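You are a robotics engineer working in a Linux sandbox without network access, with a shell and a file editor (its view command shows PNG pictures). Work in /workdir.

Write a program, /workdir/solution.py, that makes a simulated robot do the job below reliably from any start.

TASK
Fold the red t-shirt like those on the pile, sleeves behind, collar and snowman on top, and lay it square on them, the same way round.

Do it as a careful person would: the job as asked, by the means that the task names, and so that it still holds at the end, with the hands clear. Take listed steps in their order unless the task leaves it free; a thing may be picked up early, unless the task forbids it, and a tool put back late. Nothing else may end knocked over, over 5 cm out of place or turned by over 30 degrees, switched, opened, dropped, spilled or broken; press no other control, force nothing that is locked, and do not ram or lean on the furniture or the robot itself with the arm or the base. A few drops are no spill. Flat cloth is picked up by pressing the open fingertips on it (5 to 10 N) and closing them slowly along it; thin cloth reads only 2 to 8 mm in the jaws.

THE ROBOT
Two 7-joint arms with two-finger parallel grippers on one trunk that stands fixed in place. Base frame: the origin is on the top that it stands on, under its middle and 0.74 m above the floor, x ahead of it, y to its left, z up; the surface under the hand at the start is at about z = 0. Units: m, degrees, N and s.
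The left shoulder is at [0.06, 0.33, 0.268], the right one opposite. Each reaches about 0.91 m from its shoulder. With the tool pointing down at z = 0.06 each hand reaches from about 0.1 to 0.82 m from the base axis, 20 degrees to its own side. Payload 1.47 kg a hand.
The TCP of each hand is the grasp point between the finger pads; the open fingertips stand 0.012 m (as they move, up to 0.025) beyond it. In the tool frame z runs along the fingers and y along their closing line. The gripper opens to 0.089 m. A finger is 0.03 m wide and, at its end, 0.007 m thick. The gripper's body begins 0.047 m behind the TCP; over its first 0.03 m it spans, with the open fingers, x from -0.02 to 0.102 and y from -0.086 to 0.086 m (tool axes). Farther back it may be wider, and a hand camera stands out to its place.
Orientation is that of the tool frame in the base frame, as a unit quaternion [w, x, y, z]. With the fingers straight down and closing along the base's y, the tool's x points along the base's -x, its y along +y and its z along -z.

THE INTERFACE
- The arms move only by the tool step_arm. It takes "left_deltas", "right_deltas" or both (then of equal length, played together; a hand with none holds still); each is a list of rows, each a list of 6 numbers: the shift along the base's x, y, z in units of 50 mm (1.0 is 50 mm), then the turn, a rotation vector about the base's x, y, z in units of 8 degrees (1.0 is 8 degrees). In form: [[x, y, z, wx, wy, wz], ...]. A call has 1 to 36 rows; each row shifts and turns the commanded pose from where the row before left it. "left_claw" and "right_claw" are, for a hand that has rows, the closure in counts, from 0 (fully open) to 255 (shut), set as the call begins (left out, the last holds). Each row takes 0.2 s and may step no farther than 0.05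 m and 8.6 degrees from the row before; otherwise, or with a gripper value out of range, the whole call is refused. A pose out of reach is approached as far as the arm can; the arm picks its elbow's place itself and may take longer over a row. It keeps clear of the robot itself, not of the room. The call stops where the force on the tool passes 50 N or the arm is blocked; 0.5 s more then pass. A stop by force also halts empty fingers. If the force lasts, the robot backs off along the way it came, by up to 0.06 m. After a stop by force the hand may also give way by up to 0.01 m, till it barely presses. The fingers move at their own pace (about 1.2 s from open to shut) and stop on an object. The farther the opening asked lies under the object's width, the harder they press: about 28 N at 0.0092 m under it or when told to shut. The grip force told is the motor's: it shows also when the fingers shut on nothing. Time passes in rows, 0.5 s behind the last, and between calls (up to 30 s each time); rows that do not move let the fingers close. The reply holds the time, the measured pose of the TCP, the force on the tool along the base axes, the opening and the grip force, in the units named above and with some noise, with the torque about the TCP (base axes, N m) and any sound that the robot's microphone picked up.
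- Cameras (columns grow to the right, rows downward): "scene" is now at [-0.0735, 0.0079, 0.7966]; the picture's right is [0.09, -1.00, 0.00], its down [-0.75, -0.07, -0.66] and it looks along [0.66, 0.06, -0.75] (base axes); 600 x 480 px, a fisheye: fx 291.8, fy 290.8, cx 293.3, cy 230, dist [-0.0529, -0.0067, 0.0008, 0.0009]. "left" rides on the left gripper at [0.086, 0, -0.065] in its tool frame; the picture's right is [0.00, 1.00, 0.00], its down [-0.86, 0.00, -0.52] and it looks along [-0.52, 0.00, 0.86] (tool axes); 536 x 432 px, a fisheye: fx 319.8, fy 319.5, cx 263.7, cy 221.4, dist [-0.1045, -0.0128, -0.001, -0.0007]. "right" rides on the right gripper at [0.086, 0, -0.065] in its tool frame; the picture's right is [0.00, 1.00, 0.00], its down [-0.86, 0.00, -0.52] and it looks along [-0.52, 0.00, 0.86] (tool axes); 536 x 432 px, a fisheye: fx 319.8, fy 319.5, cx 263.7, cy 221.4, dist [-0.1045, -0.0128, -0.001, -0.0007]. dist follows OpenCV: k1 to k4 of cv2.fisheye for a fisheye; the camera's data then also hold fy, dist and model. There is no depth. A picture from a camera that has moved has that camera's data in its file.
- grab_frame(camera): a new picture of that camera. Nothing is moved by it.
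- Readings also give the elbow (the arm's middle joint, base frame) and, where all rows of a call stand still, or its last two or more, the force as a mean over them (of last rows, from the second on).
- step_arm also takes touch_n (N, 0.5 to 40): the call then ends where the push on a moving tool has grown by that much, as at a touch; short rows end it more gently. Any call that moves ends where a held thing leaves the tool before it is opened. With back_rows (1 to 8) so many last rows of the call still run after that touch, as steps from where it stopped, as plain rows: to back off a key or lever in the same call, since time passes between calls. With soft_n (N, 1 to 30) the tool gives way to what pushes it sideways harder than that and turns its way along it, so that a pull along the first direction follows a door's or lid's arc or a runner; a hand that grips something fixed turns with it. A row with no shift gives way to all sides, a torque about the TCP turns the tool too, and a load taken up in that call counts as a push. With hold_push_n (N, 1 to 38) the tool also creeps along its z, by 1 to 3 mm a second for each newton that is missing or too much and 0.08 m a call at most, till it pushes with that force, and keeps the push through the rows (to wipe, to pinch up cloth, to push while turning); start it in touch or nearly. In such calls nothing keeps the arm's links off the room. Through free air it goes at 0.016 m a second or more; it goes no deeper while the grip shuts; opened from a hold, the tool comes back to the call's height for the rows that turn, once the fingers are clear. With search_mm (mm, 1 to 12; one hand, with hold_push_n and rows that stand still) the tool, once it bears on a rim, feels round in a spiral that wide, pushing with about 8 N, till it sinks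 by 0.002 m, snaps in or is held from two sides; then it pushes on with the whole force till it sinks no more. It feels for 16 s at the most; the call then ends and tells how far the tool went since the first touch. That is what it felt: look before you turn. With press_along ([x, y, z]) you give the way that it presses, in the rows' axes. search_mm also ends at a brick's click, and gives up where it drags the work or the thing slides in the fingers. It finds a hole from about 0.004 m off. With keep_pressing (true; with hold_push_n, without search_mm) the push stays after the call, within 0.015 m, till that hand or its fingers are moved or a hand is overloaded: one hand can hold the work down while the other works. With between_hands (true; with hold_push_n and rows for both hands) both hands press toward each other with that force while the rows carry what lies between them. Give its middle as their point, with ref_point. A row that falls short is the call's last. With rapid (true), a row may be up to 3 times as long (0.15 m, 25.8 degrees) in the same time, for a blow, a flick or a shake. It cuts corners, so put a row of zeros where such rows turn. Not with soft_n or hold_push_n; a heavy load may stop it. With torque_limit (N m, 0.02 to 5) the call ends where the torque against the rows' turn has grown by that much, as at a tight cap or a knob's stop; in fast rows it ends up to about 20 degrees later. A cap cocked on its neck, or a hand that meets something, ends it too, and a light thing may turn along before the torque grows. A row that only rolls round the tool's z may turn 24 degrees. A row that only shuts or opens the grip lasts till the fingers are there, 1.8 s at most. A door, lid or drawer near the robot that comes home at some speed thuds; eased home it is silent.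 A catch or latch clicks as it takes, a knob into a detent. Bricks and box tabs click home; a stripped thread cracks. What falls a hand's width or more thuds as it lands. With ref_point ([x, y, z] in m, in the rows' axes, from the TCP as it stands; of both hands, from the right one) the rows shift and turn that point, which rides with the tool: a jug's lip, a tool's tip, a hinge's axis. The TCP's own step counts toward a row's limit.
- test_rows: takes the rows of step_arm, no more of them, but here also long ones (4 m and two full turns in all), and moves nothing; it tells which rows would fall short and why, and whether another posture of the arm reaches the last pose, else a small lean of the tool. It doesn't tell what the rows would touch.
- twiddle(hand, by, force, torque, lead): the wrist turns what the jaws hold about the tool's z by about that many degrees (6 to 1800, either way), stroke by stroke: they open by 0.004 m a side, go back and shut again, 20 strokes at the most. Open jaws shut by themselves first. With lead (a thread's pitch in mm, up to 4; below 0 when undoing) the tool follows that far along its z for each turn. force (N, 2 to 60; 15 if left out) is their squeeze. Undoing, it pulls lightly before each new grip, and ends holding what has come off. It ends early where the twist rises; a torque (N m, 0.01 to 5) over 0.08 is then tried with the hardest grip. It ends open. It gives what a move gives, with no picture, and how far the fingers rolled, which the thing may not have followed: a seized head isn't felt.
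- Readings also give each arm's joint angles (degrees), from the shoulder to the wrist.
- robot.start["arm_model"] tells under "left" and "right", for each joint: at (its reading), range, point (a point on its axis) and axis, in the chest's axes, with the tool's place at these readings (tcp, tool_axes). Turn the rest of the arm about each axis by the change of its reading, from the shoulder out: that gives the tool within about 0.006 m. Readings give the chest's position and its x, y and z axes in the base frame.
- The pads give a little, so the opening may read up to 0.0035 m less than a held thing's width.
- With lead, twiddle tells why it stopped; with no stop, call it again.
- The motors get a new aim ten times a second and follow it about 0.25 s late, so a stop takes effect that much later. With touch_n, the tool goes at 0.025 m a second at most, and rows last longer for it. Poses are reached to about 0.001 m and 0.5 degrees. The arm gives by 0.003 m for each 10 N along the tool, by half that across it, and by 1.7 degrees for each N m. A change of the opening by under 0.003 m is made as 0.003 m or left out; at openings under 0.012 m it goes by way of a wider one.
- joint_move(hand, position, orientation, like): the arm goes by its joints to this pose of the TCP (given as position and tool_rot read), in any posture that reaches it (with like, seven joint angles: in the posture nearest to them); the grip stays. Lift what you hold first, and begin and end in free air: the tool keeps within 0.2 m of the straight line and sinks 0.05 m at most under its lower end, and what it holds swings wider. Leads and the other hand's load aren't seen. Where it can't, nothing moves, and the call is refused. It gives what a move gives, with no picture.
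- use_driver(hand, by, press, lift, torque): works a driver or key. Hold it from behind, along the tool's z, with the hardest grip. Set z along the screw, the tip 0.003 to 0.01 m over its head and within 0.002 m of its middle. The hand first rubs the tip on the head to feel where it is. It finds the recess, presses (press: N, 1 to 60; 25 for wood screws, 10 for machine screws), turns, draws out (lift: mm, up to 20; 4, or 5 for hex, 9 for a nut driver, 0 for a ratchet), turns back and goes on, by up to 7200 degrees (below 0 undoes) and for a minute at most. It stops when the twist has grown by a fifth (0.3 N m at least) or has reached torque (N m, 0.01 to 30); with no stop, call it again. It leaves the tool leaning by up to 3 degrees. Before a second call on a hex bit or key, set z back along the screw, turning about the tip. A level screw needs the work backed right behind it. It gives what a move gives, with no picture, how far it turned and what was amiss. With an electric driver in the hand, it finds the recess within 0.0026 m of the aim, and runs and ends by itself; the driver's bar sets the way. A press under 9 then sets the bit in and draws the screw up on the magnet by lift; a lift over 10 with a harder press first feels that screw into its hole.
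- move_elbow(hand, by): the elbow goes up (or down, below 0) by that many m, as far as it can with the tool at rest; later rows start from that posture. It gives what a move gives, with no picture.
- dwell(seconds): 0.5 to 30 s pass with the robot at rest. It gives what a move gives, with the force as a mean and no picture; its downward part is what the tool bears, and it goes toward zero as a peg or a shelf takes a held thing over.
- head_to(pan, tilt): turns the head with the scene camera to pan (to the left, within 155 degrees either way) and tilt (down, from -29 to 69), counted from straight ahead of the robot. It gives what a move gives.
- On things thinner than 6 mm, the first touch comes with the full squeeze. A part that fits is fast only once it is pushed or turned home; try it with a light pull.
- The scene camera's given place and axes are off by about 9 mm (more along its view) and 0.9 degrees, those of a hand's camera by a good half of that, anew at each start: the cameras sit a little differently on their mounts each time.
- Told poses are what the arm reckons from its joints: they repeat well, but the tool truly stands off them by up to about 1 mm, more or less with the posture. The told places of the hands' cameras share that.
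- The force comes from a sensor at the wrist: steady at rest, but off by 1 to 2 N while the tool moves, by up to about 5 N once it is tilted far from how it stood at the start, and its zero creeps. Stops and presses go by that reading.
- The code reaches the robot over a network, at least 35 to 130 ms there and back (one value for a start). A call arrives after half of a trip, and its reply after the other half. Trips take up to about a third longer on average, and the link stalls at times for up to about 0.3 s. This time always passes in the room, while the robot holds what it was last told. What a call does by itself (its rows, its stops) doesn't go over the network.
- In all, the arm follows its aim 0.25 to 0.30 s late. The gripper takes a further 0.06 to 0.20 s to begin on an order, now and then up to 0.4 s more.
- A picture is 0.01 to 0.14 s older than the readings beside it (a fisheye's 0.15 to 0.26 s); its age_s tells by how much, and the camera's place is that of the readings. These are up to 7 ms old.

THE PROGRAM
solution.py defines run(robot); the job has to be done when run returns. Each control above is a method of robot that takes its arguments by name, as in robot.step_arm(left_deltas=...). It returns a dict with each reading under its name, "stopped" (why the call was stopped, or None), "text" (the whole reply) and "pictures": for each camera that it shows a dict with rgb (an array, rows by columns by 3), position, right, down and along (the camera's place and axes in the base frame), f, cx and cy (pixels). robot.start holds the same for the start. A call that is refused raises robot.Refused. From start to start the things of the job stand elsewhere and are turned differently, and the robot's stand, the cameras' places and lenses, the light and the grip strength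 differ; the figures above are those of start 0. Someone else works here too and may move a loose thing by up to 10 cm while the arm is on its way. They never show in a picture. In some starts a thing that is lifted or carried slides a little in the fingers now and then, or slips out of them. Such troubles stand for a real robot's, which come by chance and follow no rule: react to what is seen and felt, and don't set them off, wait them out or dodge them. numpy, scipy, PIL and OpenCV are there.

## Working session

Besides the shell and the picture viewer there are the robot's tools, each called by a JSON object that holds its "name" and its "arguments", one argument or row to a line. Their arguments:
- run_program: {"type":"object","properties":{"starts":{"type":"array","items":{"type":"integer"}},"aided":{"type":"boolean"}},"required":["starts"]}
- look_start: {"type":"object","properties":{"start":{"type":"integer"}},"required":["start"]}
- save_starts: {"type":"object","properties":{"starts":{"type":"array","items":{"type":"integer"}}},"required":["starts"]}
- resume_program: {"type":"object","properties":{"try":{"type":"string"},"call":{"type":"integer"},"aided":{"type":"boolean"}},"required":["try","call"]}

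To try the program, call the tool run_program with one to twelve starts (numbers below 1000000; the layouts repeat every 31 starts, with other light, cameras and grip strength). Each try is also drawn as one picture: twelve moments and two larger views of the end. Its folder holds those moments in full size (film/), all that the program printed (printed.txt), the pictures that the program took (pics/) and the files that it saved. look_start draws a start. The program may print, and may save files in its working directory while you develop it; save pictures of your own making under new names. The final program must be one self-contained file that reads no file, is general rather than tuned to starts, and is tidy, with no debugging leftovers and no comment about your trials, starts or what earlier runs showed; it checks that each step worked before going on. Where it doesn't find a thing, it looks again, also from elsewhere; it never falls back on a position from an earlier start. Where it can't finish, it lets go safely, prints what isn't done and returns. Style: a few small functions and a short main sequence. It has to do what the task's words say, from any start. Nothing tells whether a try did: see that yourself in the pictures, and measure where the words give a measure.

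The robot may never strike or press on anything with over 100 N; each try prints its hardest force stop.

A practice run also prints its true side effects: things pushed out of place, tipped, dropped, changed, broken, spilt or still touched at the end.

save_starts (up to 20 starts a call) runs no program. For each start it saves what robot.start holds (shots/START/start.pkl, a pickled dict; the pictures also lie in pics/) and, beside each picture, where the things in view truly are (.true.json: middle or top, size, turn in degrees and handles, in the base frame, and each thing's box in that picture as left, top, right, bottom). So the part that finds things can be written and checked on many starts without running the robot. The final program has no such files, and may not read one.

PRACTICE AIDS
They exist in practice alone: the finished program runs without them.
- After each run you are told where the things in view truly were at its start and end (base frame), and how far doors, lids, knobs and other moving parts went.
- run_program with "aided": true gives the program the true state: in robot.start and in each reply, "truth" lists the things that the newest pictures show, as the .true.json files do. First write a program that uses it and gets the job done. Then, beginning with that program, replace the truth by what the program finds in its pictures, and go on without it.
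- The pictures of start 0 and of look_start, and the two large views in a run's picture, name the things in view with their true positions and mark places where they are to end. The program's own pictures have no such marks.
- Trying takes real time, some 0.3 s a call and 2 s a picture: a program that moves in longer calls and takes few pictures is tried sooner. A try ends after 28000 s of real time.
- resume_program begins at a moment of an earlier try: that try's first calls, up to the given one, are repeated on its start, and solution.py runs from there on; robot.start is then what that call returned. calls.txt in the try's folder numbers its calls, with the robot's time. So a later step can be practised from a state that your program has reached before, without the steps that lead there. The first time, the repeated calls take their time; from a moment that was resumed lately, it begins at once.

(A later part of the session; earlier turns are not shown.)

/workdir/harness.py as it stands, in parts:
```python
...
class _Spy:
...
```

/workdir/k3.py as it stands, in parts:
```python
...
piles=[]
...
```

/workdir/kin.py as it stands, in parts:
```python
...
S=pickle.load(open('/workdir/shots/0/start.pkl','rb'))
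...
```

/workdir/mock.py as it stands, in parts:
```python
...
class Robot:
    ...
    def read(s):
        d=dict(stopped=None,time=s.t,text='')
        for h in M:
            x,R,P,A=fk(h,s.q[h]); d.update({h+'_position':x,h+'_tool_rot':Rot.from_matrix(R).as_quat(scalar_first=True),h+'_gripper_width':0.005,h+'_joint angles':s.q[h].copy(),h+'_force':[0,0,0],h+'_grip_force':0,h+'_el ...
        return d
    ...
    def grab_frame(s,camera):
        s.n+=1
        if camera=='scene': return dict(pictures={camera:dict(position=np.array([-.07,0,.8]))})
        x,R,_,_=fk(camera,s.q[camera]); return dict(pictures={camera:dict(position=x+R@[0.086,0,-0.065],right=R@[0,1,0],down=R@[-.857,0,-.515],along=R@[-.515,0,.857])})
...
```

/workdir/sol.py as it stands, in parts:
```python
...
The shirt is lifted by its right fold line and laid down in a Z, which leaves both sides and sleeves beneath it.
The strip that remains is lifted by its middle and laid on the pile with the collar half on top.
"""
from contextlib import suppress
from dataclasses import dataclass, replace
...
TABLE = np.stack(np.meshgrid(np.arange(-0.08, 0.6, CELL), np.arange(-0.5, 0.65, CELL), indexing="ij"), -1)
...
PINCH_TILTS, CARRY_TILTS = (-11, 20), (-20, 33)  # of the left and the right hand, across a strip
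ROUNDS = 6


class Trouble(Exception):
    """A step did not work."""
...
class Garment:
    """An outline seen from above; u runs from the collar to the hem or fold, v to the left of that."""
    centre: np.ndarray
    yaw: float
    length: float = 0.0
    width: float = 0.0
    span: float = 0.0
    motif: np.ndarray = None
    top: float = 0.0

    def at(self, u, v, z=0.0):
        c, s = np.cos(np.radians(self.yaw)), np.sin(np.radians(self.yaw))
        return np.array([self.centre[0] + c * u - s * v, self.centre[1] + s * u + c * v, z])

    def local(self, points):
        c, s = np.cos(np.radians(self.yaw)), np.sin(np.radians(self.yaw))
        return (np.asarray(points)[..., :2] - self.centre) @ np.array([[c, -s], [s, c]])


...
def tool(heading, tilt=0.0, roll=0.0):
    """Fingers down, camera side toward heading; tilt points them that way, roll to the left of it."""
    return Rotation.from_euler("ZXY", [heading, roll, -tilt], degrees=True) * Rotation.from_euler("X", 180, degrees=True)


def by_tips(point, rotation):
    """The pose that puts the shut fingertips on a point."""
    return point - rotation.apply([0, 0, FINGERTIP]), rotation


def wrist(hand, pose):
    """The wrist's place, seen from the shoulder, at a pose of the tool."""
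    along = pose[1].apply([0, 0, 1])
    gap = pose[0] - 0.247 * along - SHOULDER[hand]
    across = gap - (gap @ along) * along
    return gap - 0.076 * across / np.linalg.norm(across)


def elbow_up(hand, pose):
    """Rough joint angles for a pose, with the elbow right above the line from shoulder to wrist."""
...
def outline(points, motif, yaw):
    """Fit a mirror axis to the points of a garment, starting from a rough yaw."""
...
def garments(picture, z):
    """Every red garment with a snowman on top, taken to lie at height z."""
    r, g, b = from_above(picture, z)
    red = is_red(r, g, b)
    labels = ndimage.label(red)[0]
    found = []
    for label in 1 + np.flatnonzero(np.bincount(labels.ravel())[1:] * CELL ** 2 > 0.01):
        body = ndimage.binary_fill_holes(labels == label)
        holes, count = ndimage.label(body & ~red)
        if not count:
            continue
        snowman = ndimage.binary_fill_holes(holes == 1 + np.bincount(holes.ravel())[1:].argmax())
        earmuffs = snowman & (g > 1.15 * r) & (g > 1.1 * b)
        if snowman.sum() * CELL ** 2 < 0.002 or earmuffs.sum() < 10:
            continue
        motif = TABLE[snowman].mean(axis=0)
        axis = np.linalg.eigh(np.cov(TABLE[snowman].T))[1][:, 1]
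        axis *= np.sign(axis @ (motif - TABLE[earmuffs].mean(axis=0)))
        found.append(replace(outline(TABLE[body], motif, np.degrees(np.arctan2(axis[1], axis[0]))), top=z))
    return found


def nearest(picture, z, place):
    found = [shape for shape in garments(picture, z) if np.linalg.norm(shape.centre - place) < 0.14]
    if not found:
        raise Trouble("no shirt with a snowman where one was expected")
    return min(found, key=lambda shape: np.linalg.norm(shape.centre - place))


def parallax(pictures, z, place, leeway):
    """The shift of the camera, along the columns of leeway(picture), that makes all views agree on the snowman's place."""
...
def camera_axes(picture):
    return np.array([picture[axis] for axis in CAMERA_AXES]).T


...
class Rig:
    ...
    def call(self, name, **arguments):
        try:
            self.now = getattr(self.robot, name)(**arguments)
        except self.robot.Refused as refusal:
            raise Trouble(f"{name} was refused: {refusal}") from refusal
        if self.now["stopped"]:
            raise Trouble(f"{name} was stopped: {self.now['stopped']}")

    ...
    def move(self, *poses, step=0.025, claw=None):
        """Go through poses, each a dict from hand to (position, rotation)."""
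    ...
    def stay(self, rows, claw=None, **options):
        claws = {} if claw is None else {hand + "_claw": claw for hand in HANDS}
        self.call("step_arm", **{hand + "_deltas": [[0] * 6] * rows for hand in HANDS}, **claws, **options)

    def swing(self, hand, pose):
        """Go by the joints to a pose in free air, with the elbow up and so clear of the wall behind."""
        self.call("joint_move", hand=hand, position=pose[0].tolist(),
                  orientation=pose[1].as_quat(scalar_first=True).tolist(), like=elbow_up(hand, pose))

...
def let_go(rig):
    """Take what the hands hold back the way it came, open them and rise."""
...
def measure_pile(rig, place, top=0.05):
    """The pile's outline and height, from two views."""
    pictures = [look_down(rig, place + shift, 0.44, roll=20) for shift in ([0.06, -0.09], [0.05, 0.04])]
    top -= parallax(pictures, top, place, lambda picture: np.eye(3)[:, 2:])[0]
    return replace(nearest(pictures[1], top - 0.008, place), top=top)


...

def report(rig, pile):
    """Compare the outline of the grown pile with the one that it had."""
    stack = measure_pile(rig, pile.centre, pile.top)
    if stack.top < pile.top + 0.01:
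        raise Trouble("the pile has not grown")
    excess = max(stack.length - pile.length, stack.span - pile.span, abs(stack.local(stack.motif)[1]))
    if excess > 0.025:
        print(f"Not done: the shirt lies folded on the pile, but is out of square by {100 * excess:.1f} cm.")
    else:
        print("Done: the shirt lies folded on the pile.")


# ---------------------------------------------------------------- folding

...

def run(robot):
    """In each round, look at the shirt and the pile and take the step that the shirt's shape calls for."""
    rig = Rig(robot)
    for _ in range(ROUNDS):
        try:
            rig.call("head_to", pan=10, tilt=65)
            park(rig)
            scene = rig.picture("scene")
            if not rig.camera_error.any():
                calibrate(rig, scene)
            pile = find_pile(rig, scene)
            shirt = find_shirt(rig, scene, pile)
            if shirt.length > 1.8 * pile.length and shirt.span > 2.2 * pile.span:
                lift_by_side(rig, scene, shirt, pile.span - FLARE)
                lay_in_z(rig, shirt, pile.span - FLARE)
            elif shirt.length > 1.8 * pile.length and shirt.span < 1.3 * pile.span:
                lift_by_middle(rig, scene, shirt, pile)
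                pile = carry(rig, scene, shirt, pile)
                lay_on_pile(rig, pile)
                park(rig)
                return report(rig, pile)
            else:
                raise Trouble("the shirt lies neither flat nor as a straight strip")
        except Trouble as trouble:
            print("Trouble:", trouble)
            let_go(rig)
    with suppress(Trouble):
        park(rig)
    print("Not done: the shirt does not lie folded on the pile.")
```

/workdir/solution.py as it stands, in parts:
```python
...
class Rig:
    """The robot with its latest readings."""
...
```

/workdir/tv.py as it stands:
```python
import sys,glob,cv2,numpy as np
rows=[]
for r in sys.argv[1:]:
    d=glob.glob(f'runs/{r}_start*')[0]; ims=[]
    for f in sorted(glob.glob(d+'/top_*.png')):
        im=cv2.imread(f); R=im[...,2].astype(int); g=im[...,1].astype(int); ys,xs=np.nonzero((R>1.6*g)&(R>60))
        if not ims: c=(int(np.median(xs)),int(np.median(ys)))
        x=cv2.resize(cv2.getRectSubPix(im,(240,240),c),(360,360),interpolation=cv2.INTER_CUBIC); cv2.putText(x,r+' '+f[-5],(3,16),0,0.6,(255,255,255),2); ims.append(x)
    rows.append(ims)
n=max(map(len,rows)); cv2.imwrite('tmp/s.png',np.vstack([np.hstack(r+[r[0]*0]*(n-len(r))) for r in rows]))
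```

```bash
cd /workdir && python3 - <<'E'
s=open('sol.py').read()
s=s.replace('''ROUNDS = 6
''','''STROKE = 2.5  # N, enough to draw the top of a folded shirt along but not the pile
ROUNDS = 6
''')
s=s.replace('''    motif: np.ndarray = None
    top''','''    motif: np.ndarray = None
    collar: np.ndarray = None
    top''')
s=s.replace('''        found.append(replace(outline(TABLE[body], motif, np.degrees(np.arctan2(axis[1], axis[0]))), top=z))
''','''        shape = outline(TABLE[body], motif, np.degrees(np.arctan2(axis[1], axis[0])))
        found.append(replace(shape, collar=motif - axis * (shape.local(motif)[0] + shape.length / 2), top=z))
''')
a=s.index('def report(rig, pile):'); b=s.index('# ---------------------------------------------------------------- folding')
s=s[:a].rstrip('\n')+'\n\n\n'+s[b:]
s=s.replace('''def run(robot):''','''def straighten(rig, pile, shift):
    """Lay the left fingertips lightly on a shoulder and draw it outward, which smooths the top and shifts the collar."""
    def tips(v, z):
        return by_tips(pile.at(0.04 - pile.length / 2, v, pile.top + z), tool(pile.yaw + 90, 10, 35))

    start = np.sign(shift) * 0.035
    slide = np.r_[(pile.at(0, shift) - pile.at(0, 0)) / 0.05, 0, 0, 0] / 5
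    rig.swing("left", tips(start, 0.13))
    rig.move({"left": tips(start, 0.028)}, claw=255)
    rig.call("step_arm", left_deltas=[[0] * 6] * 20 + [slide.tolist()] * 5, hold_push_n=STROKE, press_along=[0, 0, -1])
    rig.move({"left": tips(start + shift, 0.13)})
    rig.stay(1, claw=0)


def finish(rig, pile):
    """Check the grown pile, straighten its top if the collar lies to one side, and tell the outcome."""
    stack = measure_pile(rig, pile.centre, pile.top)
    if stack.top < pile.top + 0.01:
        raise Trouble("the pile has not grown")
    skew = pile.local(stack.collar)[1]
    if 0.018 < abs(skew) < 0.05:
        try:
            straighten(rig, pile, -0.75 * skew)
        except Trouble:
            let_go(rig)
        stack = measure_pile(rig, pile.centre, pile.top)
    excess = max(stack.length - pile.length, stack.span - pile.span, abs(pile.local(stack.collar)[1]))
    if excess > 0.025:
        print(f"Not done: the shirt lies folded on the pile, but is out of square by {100 * excess:.1f} cm.")
    else:
        print("Done: the shirt lies folded on the pile.")


def run(robot):''')
s=s.replace('return report(rig, pile)','return finish(rig, pile)')
open('sol10.py','w').write(s)
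E
cat > off.py <<'E'
"""replay the program's own measurements offline from a try's pictures"""
import sys,glob,numpy as np,geo,sol10 as S
from k3 import piles
def load(f,err):
    p=geo.load(f)
    for k in ('position','right','down','along','dist'): p[k]=np.array(p[k])
    p['position']=p['position']+S.camera_axes(p)@err; return p
def mp(ps,place,top):
    top-=S.parallax(ps,top,place,lambda p:np.eye(3)[:,2:])[0]
    return S.replace(S.nearest(ps[1],top-0.008,place),top=top)
def one(d):
    fs=sorted(glob.glob(d+'/pics/*left.png'))[1:]; n=int(d.split('start')[1]); c=np.array(piles[n%31][0]); z=np.zeros(3)
    ps=[load(f,z) for f in fs[:3]]; place=max(S.garments(ps[2],0.003),key=lambda g:g.length).centre
    err=S.parallax(ps,0.003,place,S.camera_axes)
    pile=mp([load(f,err) for f in fs[6:8]],c,0.05); stack=mp([load(f,err) for f in fs[9:11]],pile.centre,pile.top)
    return err,pile,stack
if __name__=='__main__':
  for pat in sys.argv[1:]:
    for d in sorted(glob.glob(f'runs/{pat}_start*'),key=lambda d:int(d.split('start')[1])):
        err,pile,stack=one(d); print(d[5:].replace('_start','_'),'top %d skew %d own %d'%(1000*pile.top,round(1000*pile.local(stack.collar)[1]),round(1000*stack.local(stack.collar)[1])))
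E
python3 off.py 057 058 059 | paste - - -
python3 - <<'E'
import numpy as np,sol10 as S
from k3 import piles
Q=[]
for k in range(31):
    c,al=piles[k]; p=S.Garment(np.array(c),al,0.19,0.165,0.174,top=0.055)
    q=[]
    for v in (-0.07,0.07):
        for z in (0.13,0.012):
            pose=S.by_tips(p.at(-0.055,v,p.top+z),S.tool(al+90,10,35)); q.append(S.elbow_up('left',pose)+[S.wrist('left',pose)[1]])
    q=np.array(q); r=S.tool(90,20,20); look=S.elbow_up('left',(np.r_[np.array(c)+[0.05,0.04],0.44]-r.apply(S.CAMERA_IN_TOOL),r))
    Q.append([c[0],c[1],al,q[:,1].min(),q[:,3].max(),q[:,7].max(),look[1]])
print(np.round(np.min(Q,0),2),np.round(np.max(Q,0),2))
print('blocked pose',np.round(S.elbow_up('left',(np.array([0.266,0.369,0.229]),S.tool(100)))))
E
```

```text
057_125 top 56 skew 12 own 8	057_127 top 55 skew 1 own -1	057_133 top 56 skew -10 own -9
057_134 top 60 skew -7 own -7	057_137 top 54 skew 6 own 0	057_139 top 55 skew -8 own -8
057_140 top 55 skew -10 own -6	057_144 top 58 skew 6 own -3	057_147 top 55 skew 4 own 1
057_148 top 56 skew -15 own 0	057_150 top 59 skew -11 own -7	
[  0.25   0.28 -28.   -40.34 138.38  -0.05 -33.21] [  0.37   0.42  31.    -7.28 169.76   0.09  -6.55]
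blocked pose [-11. -57.   0. 159.   0.  78.  89.]Traceback (most recent call last):
  File "/workdir/off.py", line 20, in <module>
    err,pile,stack=one(d); print(d[5:].replace('_start','_'),'top %d skew %d own %d'%(1000*pile.top,round(1000*pile.local(stack.collar)[1]),round(1000*stack.local(stack.collar)[1])))
                   ~~~^^^
  File "/workdir/off.py", line 15, in one
    pile=mp([load(f,err) for f in fs[6:8]],c,0.05); stack=mp([load(f,err) for f in fs[9:11]],pile.centre,pile.top)
  File "/workdir/off.py", line 9, in mp
    top-=S.parallax(ps,top,place,lambda p:np.eye(3)[:,2:])[0]
         ~~~~~~~~~~^^^^^^^^^^^^^^^^^^^^^^^^^^^^^^^^^^^^^^^
  File "/workdir/sol10.py", line 162, in parallax
    motifs = [nearest(picture, z, place).motif for picture in pictures]
              ~~~~~~~^^^^^^^^^^^^^^^^^^^
  File "/workdir/sol10.py", line 156, in nearest
    raise Trouble("no shirt with a snowman where one was expected")
sol10.Trouble: no shirt with a snowman where one was expected
```

```bash
cd /workdir && ls runs/057_start153/pics/*left.png | wc -l; python3 - <<'E'
s=open('off.py').read()
s=s.replace("    ps=[load(f,z) for f in fs[:3]]","    pos=lambda f:load(f,z)['position']; before=[min(fs[:-2],key=lambda g:np.linalg.norm(pos(g)-pos(f))) for f in fs[-2:]]\n    k=[i for i,f in enumerate(fs) if load(f,z)['right'][0]*load(fs[-1],z)['right'][0]<0][0]\n    ps=[load(f,z) for f in fs[k:k+3]]").replace("fs[6:8]","before").replace("fs[9:11]","fs[-2:]")
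open('off.py','w').write(s)
E
python3 off.py 057 058 059 | paste - - -
python3 - <<'E'
import numpy as np,sol10 as S
from k3 import piles
ex=lambda q:0.06+0.298*np.sin(np.radians(q[1]))*np.cos(np.radians(q[0]))
for z,roll,tilt in ((0.13,35,10),(0.12,45,10),(0.12,55,10),(0.12,55,0),(0.012,35,10),(0.012,35,0),(0.012,40,5),(0.012,45,5)):
    Q=[]
    for k in range(31):
        c,al=piles[k]; p=S.Garment(np.array(c),al,0.19,0.165,0.174,top=0.055)
        for v in (-0.07,-0.035,0.035,0.07):
            pose=S.by_tips(p.at(-0.055,v,p.top+z),S.tool(al+90,tilt,roll)); q=S.elbow_up('left',pose); Q.append([ex(q),q[3],S.wrist('left',pose)[1],q[5]])
    print(z,roll,tilt,'elbow x min %.3f'%np.min(Q,0)[0],'q4 max, wrist y max, q6 max',np.round(np.max(Q,0)[1:],2))
r=S.tool(90,20,20)
print('look',min(ex(S.elbow_up('left',(np.r_[np.array(piles[k][0])+s,0.44]-r.apply(S.CAMERA_IN_TOOL),r))) for k in range(31) for s in ([0.05,0.04],[0.06,-0.09])),'blocked',ex(S.elbow_up('left',(np.array([0.266,0.369,0.229]),S.tool(100)))))
import pickle
print([(j['range']) for j in pickle.load(open('shots/0/start.pkl','rb'))['arm_model']['left']['joints']] if 0 else str(pickle.load(open('shots/0/start.pkl','rb'))['arm_model']['left'])[:900])
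E
```

```text
16
057_125 top 56 skew 12 own 8	057_127 top 55 skew 1 own -1	057_133 top 56 skew -10 own -9
057_134 top 60 skew -7 own -7	057_137 top 54 skew 6 own 0	057_139 top 55 skew -8 own -8
057_140 top 56 skew -10 own -6	057_144 top 58 skew 6 own -3	057_147 top 55 skew 4 own 1
057_148 top 56 skew -16 own -1	057_150 top 59 skew -11 own -7	057_153 top 56 skew 3 own -4
058_310 top 56 skew -6 own -7	058_343 top 58 skew 0 own -5	058_376 top 56 skew -2 own -9
058_408 top 57 skew -10 own -6	058_440 top 59 skew 9 own 9	058_472 top 56 skew -11 own -8
058_504 top 59 skew -25 own -25	058_538 top 60 skew -7 own -4	058_570 top 55 skew -21 own -17
058_603 top 57 skew 0 own 0	058_637 top 57 skew -15 own -14	058_669 top 57 skew 10 own -8
059_931 top 59 skew -3 own -9	059_946 top 55 skew -1 own -5	059_949 top 56 skew 6 own 1
059_951 top 58 skew 0 own 0	059_952 top 57 skew 1 own 0	059_954 top 57 skew 0 own -3
059_955 top 57 skew -4 own -6	059_957 top 60 skew 3 own -1	059_958 top 58 skew -25 own -16
059_960 top 58 skew -21 own -17		
0.13 35 10 elbow x min -0.120 q4 max, wrist y max, q6 max [158.21   0.08  62.13]
0.12 45 10 elbow x min -0.067 q4 max, wrist y max, q6 max [155.07   0.1   54.82]
0.12 55 10 elbow x min -0.013 q4 max, wrist y max, q6 max [150.77   0.11  52.91]
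0.12 55 0 elbow x min -0.009 q4 max, wrist y max, q6 max [147.97   0.16  51.57]
0.012 35 10 elbow x min -0.064 q4 max, wrist y max, q6 max [169.76   0.09  39.  ]
0.012 35 0 elbow x min -0.058 q4 max, wrist y max, q6 max [166.96   0.13  37.89]
0.012 40 5 elbow x min -0.028 q4 max, wrist y max, q6 max [164.82   0.12  38.37]
0.012 45 5 elbow x min 0.005 q4 max, wrist y max, q6 max [161.22   0.13  38.15]
look -0.09913282273399737 blocked -0.1850698649523212
{'at': [40.27, -6.66, -11.73, 122.27, -1.49, 64.28, -150.75], 'range': [[-175.0, 175.0], [-116.0, 118.0], [-175.0, 175.0], [-3.0, 181.0], [-175.0, 175.0], [-95.0, 178.0], [-175.0, 175.0]], 'point': [[0.06, 0.33, 0.0], [0.06, 0.33, 0.0], [0.0341, 0.3519, 0.2911], [0.0799, 0.3271, 0.297], [0.3794, 0.1616, 0.218], [0.3794, 0.1616, 0.218], [0.4457, 0.1245, 0.121]], 'axis': [[0.0, 0.0, -1.0], [0.6463, 0.763, 0.0], [0.0884, -0.0749, -0.9933], [0.4788, 0.8776, -0.0236], [-0.7858, 0.4403, 0.4343], [0.4888, 0.8724, -0.0001], [0.0003, -0.0001, 1.0]], 'slides': [False, False, False, False, False, False, False], 'tcp': [0.4456, 0.1245, -0.0288], 'tool_axes': [[-1.0, 0.0002, 0.0003], [0.0002, 1.0, 0.0001], [-0.0003, 0.0001, -1.0]]}
```

```bash
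cd /workdir && python3 - <<'E'
s=open('sol10.py').read()
s=s.replace('''    def tips(v, z):
        return by_tips(pile.at(0.04 - pile.length / 2, v, pile.top + z), tool(pile.yaw + 90, 10, 35))
''','''    def tips(v, z, roll):
        return by_tips(pile.at(0.04 - pile.length / 2, v, pile.top + z), tool(pile.yaw + 90, 5, roll))
''').replace('tips(start, 0.13))','tips(start, 0.12, 50))').replace('tips(start, 0.028)','tips(start, 0.03, 35)').replace('tips(start + shift, 0.13)','tips(start + shift, 0.12, 50)')
open('sol10.py','w').write(s)
import off,numpy as np,glob,json
T=[]
for d in ('058_start504','058_start570','059_start958','059_start960','058_start637','058_start376','058_start669','059_start946','057_start127'):
    err,p,st=off.one('runs/'+d); f=sorted(glob.glob(f'runs/{d}/pics/*left.json'))[-1]
    T.append((np.round(json.load(open(f))['position'],4).tolist(),np.round(err,4).tolist(),np.round(p.centre,4).tolist(),*[round(float(x),4) for x in (p.yaw,p.length,p.width,p.span,p.top)]))
    print(d,open(f'runs/{d}/calls.txt').read().strip().split('\n')[-1])
open('e_fin.py','w').write(f"\nTAB={T}\n"+'''
def run(robot):
    spy=_Spy(robot); rig=Rig(spy); rig.now=robot.start
    here=np.array(robot.grab_frame(camera='left')['pictures']['left']['position'])
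    _,err,c,yaw,L,W,span,top=min(TAB,key=lambda t:np.linalg.norm(here-t[0]))
    rig.camera_error=np.array(err); pile=Garment(np.array(c),yaw,L,W,span,top=top); n=[0]; mp=measure_pile
    def traced(*a):
        s=mp(*a); m=robot.grab_frame(camera='left'); cv2.imwrite(f'top_{n[0]}.png',m['pictures']['left']['rgb'][...,::-1]); n[0]+=1
        f=lambda p:'(%d,%d,%d)'%(*np.round(1000*pile.local(p)),round(1000*p[2]))
        for t in m['truth']:
            if t['name']=='red t-shirt': print('skew %d dW %d top'%(1000*pile.local(s.collar)[1],1000*(s.span-span)),t['top_z'],'neck',f(t['neck']),'corners',*[f(c) for c in t['corners']],'own',*[f(c) for c in t['own_corners']])
        return s
    globals()['measure_pile']=traced
    finish(rig,pile)
''')
E
cat sol10.py harness.py e_fin.py > solution.py; python3 -c "compile(open('/workdir/solution.py').read(),'s','exec')"
```

```text
058_start504 72 127.8 s grab_frame
058_start570 72 131.6 s grab_frame
059_start958 72 125.9 s grab_frame
059_start960 72 128.1 s grab_frame
058_start637 72 131.9 s grab_frame
058_start376 72 132.0 s grab_frame
058_start669 72 126.0 s grab_frame
059_start946 72 129.3 s grab_frame
057_start127 72 130.6 s grab_frame
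```

{"name": "resume_program", "arguments": {
  "try": "059_start958",
  "call": 72,
  "aided": true
}}

```text
start 958: the program ran to its end; ended at 149 s after 20 calls; force stops 0; side effects: none; picture: runs/062_start958/film.png
truly, at the start (base frame, m): red t-shirt middle [0.255, -0.03, 0.002], its own corners (two of the hem, then the upper outer ends) [[0.473, -0.163, 0.002], [0.446, 0.137, 0.003], [0.134, 0.19, 0.003], [0.174, -0.269, 0.003]], the middle of its top edge [0.076, -0.046, 0.002], 100% lying open; folded red t-shirt middle [0.307, 0.342, 0.051], turned 100.0 degrees; folded red t-shirt middle [0.307, 0.346, 0.03], turned 101.0 degrees; yarn peg middle [0.253, -0.52, 0.065], turned 90.0 degrees; folded red t-shirt middle [0.303, 0.339, 0.01], turned 99.0 degrees; yarn peg middle [0.197, -0.52, 0.065], turned 90.0 degrees
truly, at the end (base frame, m): red t-shirt middle [0.317, 0.346, 0.073], its own corners (two of the hem, then the upper outer ends) [[0.236, 0.29, 0.069], [0.224, 0.362, 0.069], [0.268, 0.35, 0.067], [0.275, 0.385, 0.078]], the middle of its top edge [0.226, 0.317, 0.071], 27% lying open; folded red t-shirt middle [0.307, 0.342, 0.051], turned 100.0 degrees; yarn peg middle [0.253, -0.52, 0.065], turned 90.0 degrees; folded red t-shirt middle [0.307, 0.346, 0.03], turned 101.0 degrees; yarn peg middle [0.197, -0.52, 0.065], turned 90.0 degrees; folded red t-shirt middle [0.303, 0.339, 0.01], turned 99.0 degrees; yarn peg middle [0.253, -0.575, 0.065], turned 90.0 degrees; yarn peg middle [0.197, -0.575, 0.065], turned 90.0 degrees; peg block middle [0.225, -0.59, 0.015], turned 90.0 degrees; swift arm middle [0.37, -0.63, 0.008], turned 90.0 degrees
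skew -24 dW 0 top 0.097 neck (-79,-28,76) corners (91,-80,70) (91,83,68) (-78,71,63) (-70,-99,66) own (-80,-42,71) (-79,26,70) (-37,10,67) (-25,41,82)
skew -4 dW 0 top 0.095 neck (-85,-13,71) corners (90,-79,72) (93,81,77) (-81,81,78) (-70,-98,65) own (-80,-41,69) (-78,32,69) (-37,12,67) (-24,45,78)
Done: the shirt lies folded on the pile.
```

```bash
cd /workdir && python3 tv.py 062; cut -c1-130 runs/062*/log.txt
```

```text
1 joint_move t=127.1  | l [0.336,0.196,0.355] Fx0.0 Fz0.1 w0.0887 g0.2 q[8,-11,22,106,-5,111,114] | r [0.36,-0.3,0.27] Fx-0.2 Fz-0
4 joint_move t=129.4  | l [0.326,0.327,0.355] Fx-0.1 Fz0.2 w0.0887 g0.1 q[2,-23,10,118,-12,107,96] | r [0.36,-0.299,0.27] Fx-0.1 F
7 joint_move t=132.1  | l [0.266,0.371,0.194] Fx-0.4 Fz-0.2 w0.0887 g0.1 q[-12,-3,5,132,-3,102,91] | r [0.361,-0.3,0.27] Fx-0.2 Fz
8 step_arm t=133.5  | l [0.261,0.369,0.109] Fx-0.6 Fz-0.2 w0.0023 g1.0 q[-12,-10,5,149,-3,75,93] | r [0.36,-0.3,0.27] Fx-0.4 Fz0.2
9 step_arm t=139.1  | l [0.258,0.387,0.095] Fx0.0 Fz0.9 w0.0 g22.1 q[-14,-8,3,150,-5,72,91] | r [0.36,-0.3,0.27] Fx-0.4 Fz0.1 w0.0
10 step_arm t=140.5  | l [0.262,0.39,0.194] Fx-0.7 Fz0.5 w0.0 g21.4 q[-14,-4,3,132,-5,101,89] | r [0.36,-0.3,0.27] Fx-0.1 Fz0.1 w0
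11 step_arm t=142.5  | l [0.263,0.39,0.194] Fx-0.5 Fz0.1 w0.0887 g0.0 q[-14,-4,3,132,-5,101,89] | r [0.36,-0.3,0.27] Fx-0.2 Fz0.2 
12 joint_move t=144.6  | l [0.337,0.198,0.355] Fx-0.5 Fz0.4 w0.0887 g0.0 q[4,-11,24,106,-5,111,113] | r [0.36,-0.3,0.27] Fx-0.2 Fz
15 joint_move t=147.7  | l [0.327,0.327,0.354] Fx-0.2 Fz0.1 w0.0887 g0.0 q[2,-22,10,118,-13,107,96] | r [0.36,-0.3,0.27] Fx-0.5 Fz
```

View /workdir/tmp/s.png

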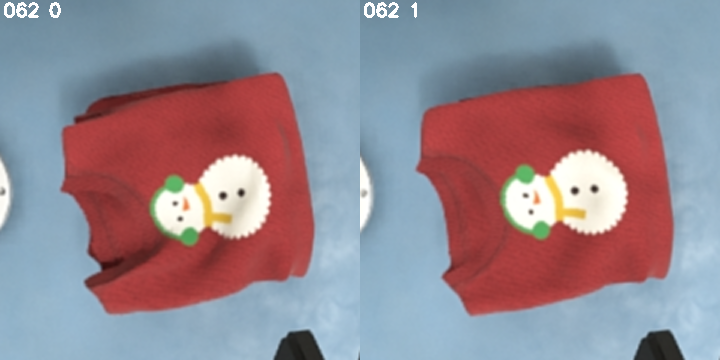

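```bash
cd /workdir && cat sol10.py harness.py e_fin.py | sed 's/if 0.018 < abs(skew)/if 0.007 < abs(skew)/' > solution.py
```

```text
(no output)
```

{"name": "resume_program", "arguments": {
  "try": "058_start504",
  "call": 72,
  "aided": true
}}

```text
start 504: the program ran to its end; ended at 152 s after 20 calls; force stops 0; side effects: none; picture: runs/063_start504/film.png
truly, at the start (base frame, m): red t-shirt middle [0.255, -0.03, 0.002], its own corners (two of the hem, then the upper outer ends) [[0.473, -0.163, 0.002], [0.446, 0.137, 0.003], [0.134, 0.19, 0.003], [0.174, -0.269, 0.003]], the middle of its top edge [0.076, -0.046, 0.002], 100% lying open; folded red t-shirt middle [0.293, 0.384, 0.051], turned 88.0 degrees; folded red t-shirt middle [0.293, 0.391, 0.03], turned 89.0 degrees; folded red t-shirt middle [0.288, 0.385, 0.01], turned 87.0 degrees; yarn peg middle [0.253, -0.52, 0.065], turned 90.0 degrees; yarn peg middle [0.197, -0.52, 0.065], turned 90.0 degrees; yarn peg middle [0.253, -0.575, 0.065], turned 90.0 degrees
truly, at the end (base frame, m): red t-shirt middle [0.306, 0.386, 0.075], its own corners (two of the hem, then the upper outer ends) [[0.22, 0.369, 0.068], [0.213, 0.404, 0.071], [0.28, 0.335, 0.077], [0.272, 0.444, 0.076]], the middle of its top edge [0.209, 0.383, 0.075], 25% lying open; folded red t-shirt middle [0.293, 0.384, 0.051], turned 88.0 degrees; yarn peg middle [0.253, -0.52, 0.065], turned 90.0 degrees; folded red t-shirt middle [0.293, 0.391, 0.03], turned 89.0 degrees; yarn peg middle [0.197, -0.52, 0.065], turned 90.0 degrees; folded red t-shirt middle [0.288, 0.385, 0.01], turned 87.0 degrees; yarn peg middle [0.253, -0.575, 0.065], turned 90.0 degrees; yarn peg middle [0.197,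 -0.575, 0.065], turned 90.0 degrees; peg block middle [0.225, -0.59, 0.015], turned 90.0 degrees; swift arm middle [0.37, -0.63, 0.008], turned 90.0 degrees
skew -24 dW -6 top 0.107 neck (-81,-16,79) corners (88,-75,77) (85,81,64) (-78,67,76) (-79,-76,105) own (-73,-21,68) (-80,9,72) (-10,-55,77) (-23,52,77)
skew -2 dW -8 top 0.1 neck (-84,-7,75) corners (93,74,83) (-76,79,71) (-83,-75,96) (88,-75,78) own (-73,-20,68) (-81,14,71) (-12,-53,77) (-23,56,76)
Done: the shirt lies folded on the pile.
```

{"name": "resume_program", "arguments": {
  "try": "059_start960",
  "call": 72,
  "aided": true
}}

```text
start 960: the program ran to its end; ended at 153 s after 20 calls; force stops 0; side effects: none; picture: runs/064_start960/film.png
truly, at the start (base frame, m): red t-shirt middle [0.255, -0.03, 0.002], its own corners (two of the hem, then the upper outer ends) [[0.473, -0.163, 0.002], [0.446, 0.137, 0.003], [0.134, 0.19, 0.003], [0.174, -0.269, 0.003]], the middle of its top edge [0.076, -0.046, 0.002], 100% lying open; folded red t-shirt middle [0.365, 0.293, 0.051], turned 92.0 degrees; folded red t-shirt middle [0.365, 0.298, 0.03], turned 93.0 degrees; folded red t-shirt middle [0.36, 0.293, 0.01], turned 90.0 degrees; yarn peg middle [0.253, -0.52, 0.065], turned 90.0 degrees; yarn peg middle [0.197, -0.52, 0.065], turned 90.0 degrees; yarn peg middle [0.253, -0.575, 0.065], turned 90.0 degrees; swift arm middle [0.37, -0.63, 0.008], turned 90.0 degrees
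truly, at the end (base frame, m): red t-shirt middle [0.377, 0.291, 0.076], its own corners (two of the hem, then the upper outer ends) [[0.293, 0.267, 0.068], [0.282, 0.303, 0.07], [0.364, 0.23, 0.073], [0.334, 0.343, 0.086]], the middle of its top edge [0.279, 0.282, 0.073], 25% lying open; folded red t-shirt middle [0.365, 0.293, 0.051], turned 92.0 degrees; yarn peg middle [0.253, -0.52, 0.065], turned 90.0 degrees; folded red t-shirt middle [0.365, 0.298, 0.03], turned 93.0 degrees; yarn peg middle [0.197, -0.52, 0.065], turned 90.0 degrees; folded red t-shirt middle [0.36, 0.293, 0.01], turned 90.0 degrees; yarn peg middle [0.253, -0.575, 0.065], turned 90.0 degrees; yarn peg middle [0.197, -0.575, 0.065], turned 90.0 degrees; peg block middle [0.225, -0.59, 0.015], turned 90.0 degrees; swift arm middle [0.37, -0.63, 0.008], turned 90.0 degrees
skew -20 dW 0 top 0.099 neck (-85,-14,74) corners (96,-64,73) (82,81,69) (-84,63,65) (-74,-93,78) own (-74,-25,68) (-83,11,70) (-4,-65,74) (-31,46,85)
skew -13 dW -4 top 0.1 neck (-88,-9,73) corners (96,-63,75) (82,81,67) (-93,56,82) (-77,-90,73) own (-74,-25,68) (-84,12,70) (-5,-64,73) (-30,50,86)
Done: the shirt lies folded on the pile.
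```

{"name": "resume_program", "arguments": {
  "try": "058_start669",
  "call": 72,
  "aided": true
}}

```text
start 669: the program ran to its end; ended at 153 s after 20 calls; force stops 0; side effects: none; picture: runs/065_start669/film.png
truly, at the start (base frame, m): red t-shirt middle [0.255, -0.03, 0.002], its own corners (two of the hem, then the upper outer ends) [[0.473, -0.163, 0.002], [0.446, 0.137, 0.003], [0.134, 0.19, 0.003], [0.174, -0.269, 0.003]], the middle of its top edge [0.076, -0.046, 0.002], 100% lying open; folded red t-shirt middle [0.348, 0.279, 0.051], turned 80.0 degrees; folded red t-shirt middle [0.351, 0.286, 0.03], turned 81.0 degrees; folded red t-shirt middle [0.345, 0.281, 0.01], turned 78.0 degrees; yarn peg middle [0.253, -0.52, 0.065], turned 90.0 degrees; yarn peg middle [0.197, -0.52, 0.065], turned 90.0 degrees
truly, at the end (base frame, m): red t-shirt middle [0.356, 0.284, 0.075], its own corners (two of the hem, then the upper outer ends) [[0.254, 0.271, 0.071], [0.274, 0.317, 0.075], [0.309, 0.266, 0.075], [0.352, 0.338, 0.077]], the middle of its top edge [0.264, 0.31, 0.074], 26% lying open; folded red t-shirt middle [0.348, 0.279, 0.051], turned 80.0 degrees; yarn peg middle [0.253, -0.52, 0.065], turned 90.0 degrees; folded red t-shirt middle [0.351, 0.286, 0.03], turned 81.0 degrees; yarn peg middle [0.197, -0.52, 0.065], turned 90.0 degrees; folded red t-shirt middle [0.345, 0.281, 0.01], turned 78.0 degrees; yarn peg middle [0.253, -0.575, 0.065], turned 90.0 degrees; yarn peg middle [0.197, -0.575, 0.065], turned 90.0 degrees; peg block middle [0.225, -0.59, 0.015], turned 90.0 degrees; swift arm middle [0.37, -0.63, 0.008], turned 90.0 degrees
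skew 9 dW 0 top 0.099 neck (-82,13,75) corners (94,76,69) (-64,97,67) (-87,-67,73) (82,-76,87) own (-89,-23,72) (-78,22,75) (-33,-22,81) (-1,58,76)
skew 3 dW 0 top 0.101 neck (-87,12,74) corners (93,75,71) (-67,96,68) (-90,-72,78) (76,-81,69) own (-90,-28,71) (-79,21,75) (-35,-22,75) (-6,57,77)
Done: the shirt lies folded on the pile.
```

{"name": "resume_program", "arguments": {
  "try": "058_start637",
  "call": 72,
  "aided": true
}}

```text
start 637: the program ran to its end; ended at 156 s after 20 calls; force stops 0; side effects: none; picture: runs/066_start637/film.png
truly, at the start (base frame, m): red t-shirt middle [0.255, -0.03, 0.002], its own corners (two of the hem, then the upper outer ends) [[0.473, -0.163, 0.002], [0.446, 0.137, 0.003], [0.134, 0.19, 0.003], [0.175, -0.269, 0.003]], the middle of its top edge [0.076, -0.046, 0.002], 100% lying open; folded red t-shirt middle [0.307, 0.351, 0.051], turned 73.0 degrees; yarn peg middle [0.253, -0.52, 0.065], turned 90.0 degrees; folded red t-shirt middle [0.312, 0.358, 0.03], turned 74.0 degrees; folded red t-shirt middle [0.306, 0.354, 0.01], turned 72.0 degrees; swift arm middle [0.37, -0.63, 0.008], turned 90.0 degrees; yarn peg middle [0.253, -0.575, 0.065], turned 90.0 degrees; yarn peg middle [0.197, -0.52, 0.065], turned 90.0 degrees; yarn peg middle [0.197, -0.575, 0.065], turned 90.0 degrees
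truly, at the end (base frame, m): red t-shirt middle [0.317, 0.354, 0.074], its own corners (two of the hem, then the upper outer ends) [[0.213, 0.35, 0.064], [0.239, 0.416, 0.069], [0.27, 0.347, 0.068], [0.293, 0.415, 0.076]], the middle of its top edge [0.223, 0.373, 0.069], 27% lying open; folded red t-shirt middle [0.307, 0.351, 0.051], turned 73.0 degrees; yarn peg middle [0.253, -0.52, 0.065], turned 90.0 degrees; folded red t-shirt middle [0.312, 0.358, 0.03], turned 74.0 degrees; yarn peg middle [0.197, -0.52, 0.065], turned 90.0 degrees; folded red t-shirt middle [0.306, 0.354, 0.01], turned 72.0 degrees; yarn peg middle [0.253, -0.575, 0.065], turned 90.0 degrees; yarn peg middle [0.197, -0.575, 0.065], turned 90.0 degrees; peg block middle [0.225, -0.59, 0.015], turned 90.0 degrees; swift arm middle [0.37, -0.63, 0.008], turned 90.0 degrees
skew -16 dW 7 top 0.1 neck (-85,-14,69) corners (86,76,84) (-69,88,68) (-79,-89,85) (85,-73,78) own (-90,-31,65) (-84,32,69) (-33,-22,69) (-32,49,77)
skew -4 dW 9 top 0.1 neck (-87,-6,69) corners (88,76,84) (-72,89,72) (-82,-85,83) (84,-72,80) own (-90,-31,64) (-84,40,69) (-35,-18,68) (-32,54,76)
Done: the shirt lies folded on the pile.
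```

```bash
cd /workdir && cp sol.py solution.py; python3 tv.py 063 064 065 066; python3 -c "
import cv2,numpy as np
a=cv2.imread('tmp/s.png'); cv2.imwrite('tmp/s.png',np.hstack([a[:720],a[720:]]))"; grep -h -e '^9 ' -e '!' runs/06[3-6]*/log.txt | cut -c1-110
```

```text
9 step_arm t=143.0  | l [0.255,0.44,0.094] Fx-0.2 Fz0.7 w0.0 g22.7 q[-40,-8,24,150,-12,70,78] | r [0.36,-0.3,0
9 step_arm t=142.6  | l [0.325,0.341,0.105] Fx0.4 Fz1.3 w0.0 g22.1 q[8,2,-8,138,-3,76,93] | r [0.36,-0.3,0.27]
9 step_arm t=142.4  | l [0.299,0.246,0.094] Fx0.7 Fz1.3 w0.0 g22.5 q[19,2,1,140,0,74,97] | r [0.36,-0.3,0.27] 
9 step_arm t=146.4  | l [0.284,0.409,0.094] Fx-0.7 Fz1.0 w0.0 g16.7 q[-28,-6,24,149,-15,69,77] | r [0.36,-0.3,
```

View /workdir/tmp/s.png

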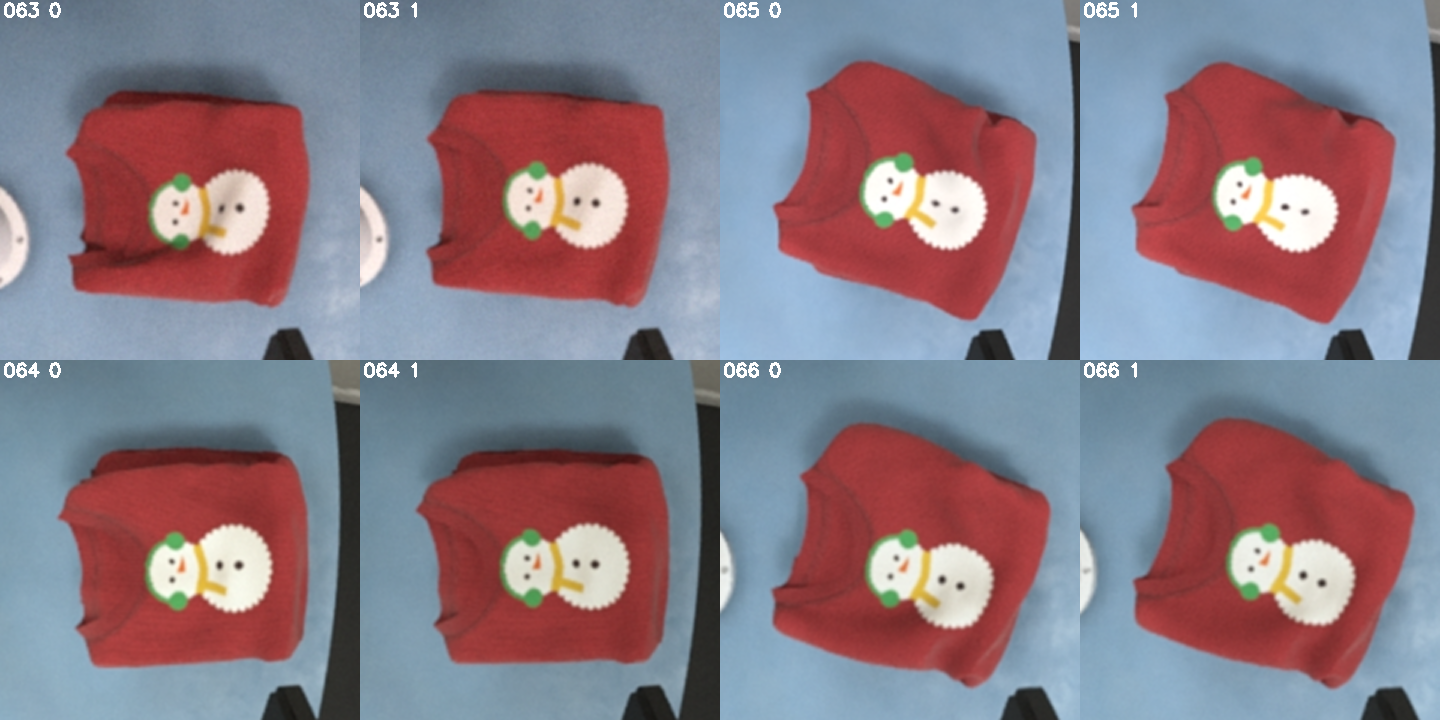

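```bash
cd /workdir && python3 - <<'E'
s=open('sol10.py').read()
s=s.replace('''    rig.move({"left": tips(start, 0.03, 35)}, claw=255)
''','''    rig.stay(1, claw=255)
    rig.move({"left": tips(start, 0.03, 35)})
''').replace('if 0.018 < abs(skew)','if 0.012 < abs(skew)')
s=s.replace('''with the collar half on top.
"""''','''with the collar half on top.
A light stroke then straightens that half if it lies askew.
"""''')
open('sol10.py','w').write(s)
E
cp sol10.py sol_v10.py; cp sol10.py sol.py; cp sol.py solution.py; diff sol_v9.py solution.py; python3 -m pyflakes solution.py 2>&1 | head -3
python3 -c "
import glob
used={int(d.split('start')[1]) for d in glob.glob('runs/*_start*')}
print(max(used)); print([[n for n in range(1023,1060) if n%31==k][0] for k in range(31)])"
```

```text
4a5
> A light stroke then straightens that half if it lies askew.
29a31
> STROKE = 2.5  # N, enough to draw the top of a folded shirt along but not the pile
47a50
>     collar: np.ndarray = None
146c149,150
<         found.append(replace(outline(TABLE[body], motif, np.degrees(np.arctan2(axis[1], axis[0]))), top=z))
---
>         shape = outline(TABLE[body], motif, np.degrees(np.arctan2(axis[1], axis[0])))
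>         found.append(replace(shape, collar=motif - axis * (shape.local(motif)[0] + shape.length / 2), top=z))
322,333d325
< def report(rig, pile):
<     """Compare the outline of the grown pile with the one that it had."""
<     stack = measure_pile(rig, pile.centre, pile.top)
<     if stack.top < pile.top + 0.01:
<         raise Trouble("the pile has not grown")
<     excess = max(stack.length - pile.length, stack.span - pile.span, abs(stack.local(stack.motif)[1]))
<     if excess > 0.025:
<         print(f"Not done: the shirt lies folded on the pile, but is out of square by {100 * excess:.1f} cm.")
<     else:
<         print("Done: the shirt lies folded on the pile.")
< 
< 
442a435,468
> def straighten(rig, pile, shift):
>     """Lay the left fingertips lightly on a shoulder and draw it outward, which smooths the top and shifts the collar."""
>     def tips(v, z, roll):
>         return by_tips(pile.at(0.04 - pile.length / 2, v, pile.top + z), tool(pile.yaw + 90, 5, roll))
> 
>     start = np.sign(shift) * 0.035
>     slide = np.r_[(pile.at(0, shift) - pile.at(0, 0)) / 0.05, 0, 0, 0] / 5
>     rig.swing("left", tips(start, 0.12, 50))
>     rig.stay(1, claw=255)
>     rig.move({"left": tips(start, 0.03, 35)})
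>     rig.call("step_arm", left_deltas=[[0] * 6] * 20 + [slide.tolist()] * 5, hold_push_n=STROKE, press_along=[0, 0, -1])
>     rig.move({"left": tips(start + shift, 0.12, 50)})
>     rig.stay(1, claw=0)
> 
> 
> def finish(rig, pile):
>     """Check the grown pile, straighten its top if the collar lies to one side, and tell the outcome."""
>     stack = measure_pile(rig, pile.centre, pile.top)
>     if stack.top < pile.top + 0.01:
>         raise Trouble("the pile has not grown")
>     skew = pile.local(stack.collar)[1]
>     if 0.012 < abs(skew) < 0.05:
>         try:
>             straighten(rig, pile, -0.75 * skew)
>         except Trouble:
>             let_go(rig)
>         stack = measure_pile(rig, pile.centre, pile.top)
>     excess = max(stack.length - pile.length, stack.span - pile.span, abs(pile.local(stack.collar)[1]))
>     if excess > 0.025:
>         print(f"Not done: the shirt lies folded on the pile, but is out of square by {100 * excess:.1f} cm.")
>     else:
>         print("Done: the shirt lies folded on the pile.")
> 
> 
463c489
<                 return report(rig, pile)
---
>                 return finish(rig, pile)
python3.13: No module named pyflakes
960
[1023, 1024, 1025, 1026, 1027, 1028, 1029, 1030, 1031, 1032, 1033, 1034, 1035, 1036, 1037, 1038, 1039, 1040, 1041, 1042, 1043, 1044, 1045, 1046, 1047, 1048, 1049, 1050, 1051, 1052, 1053]
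```

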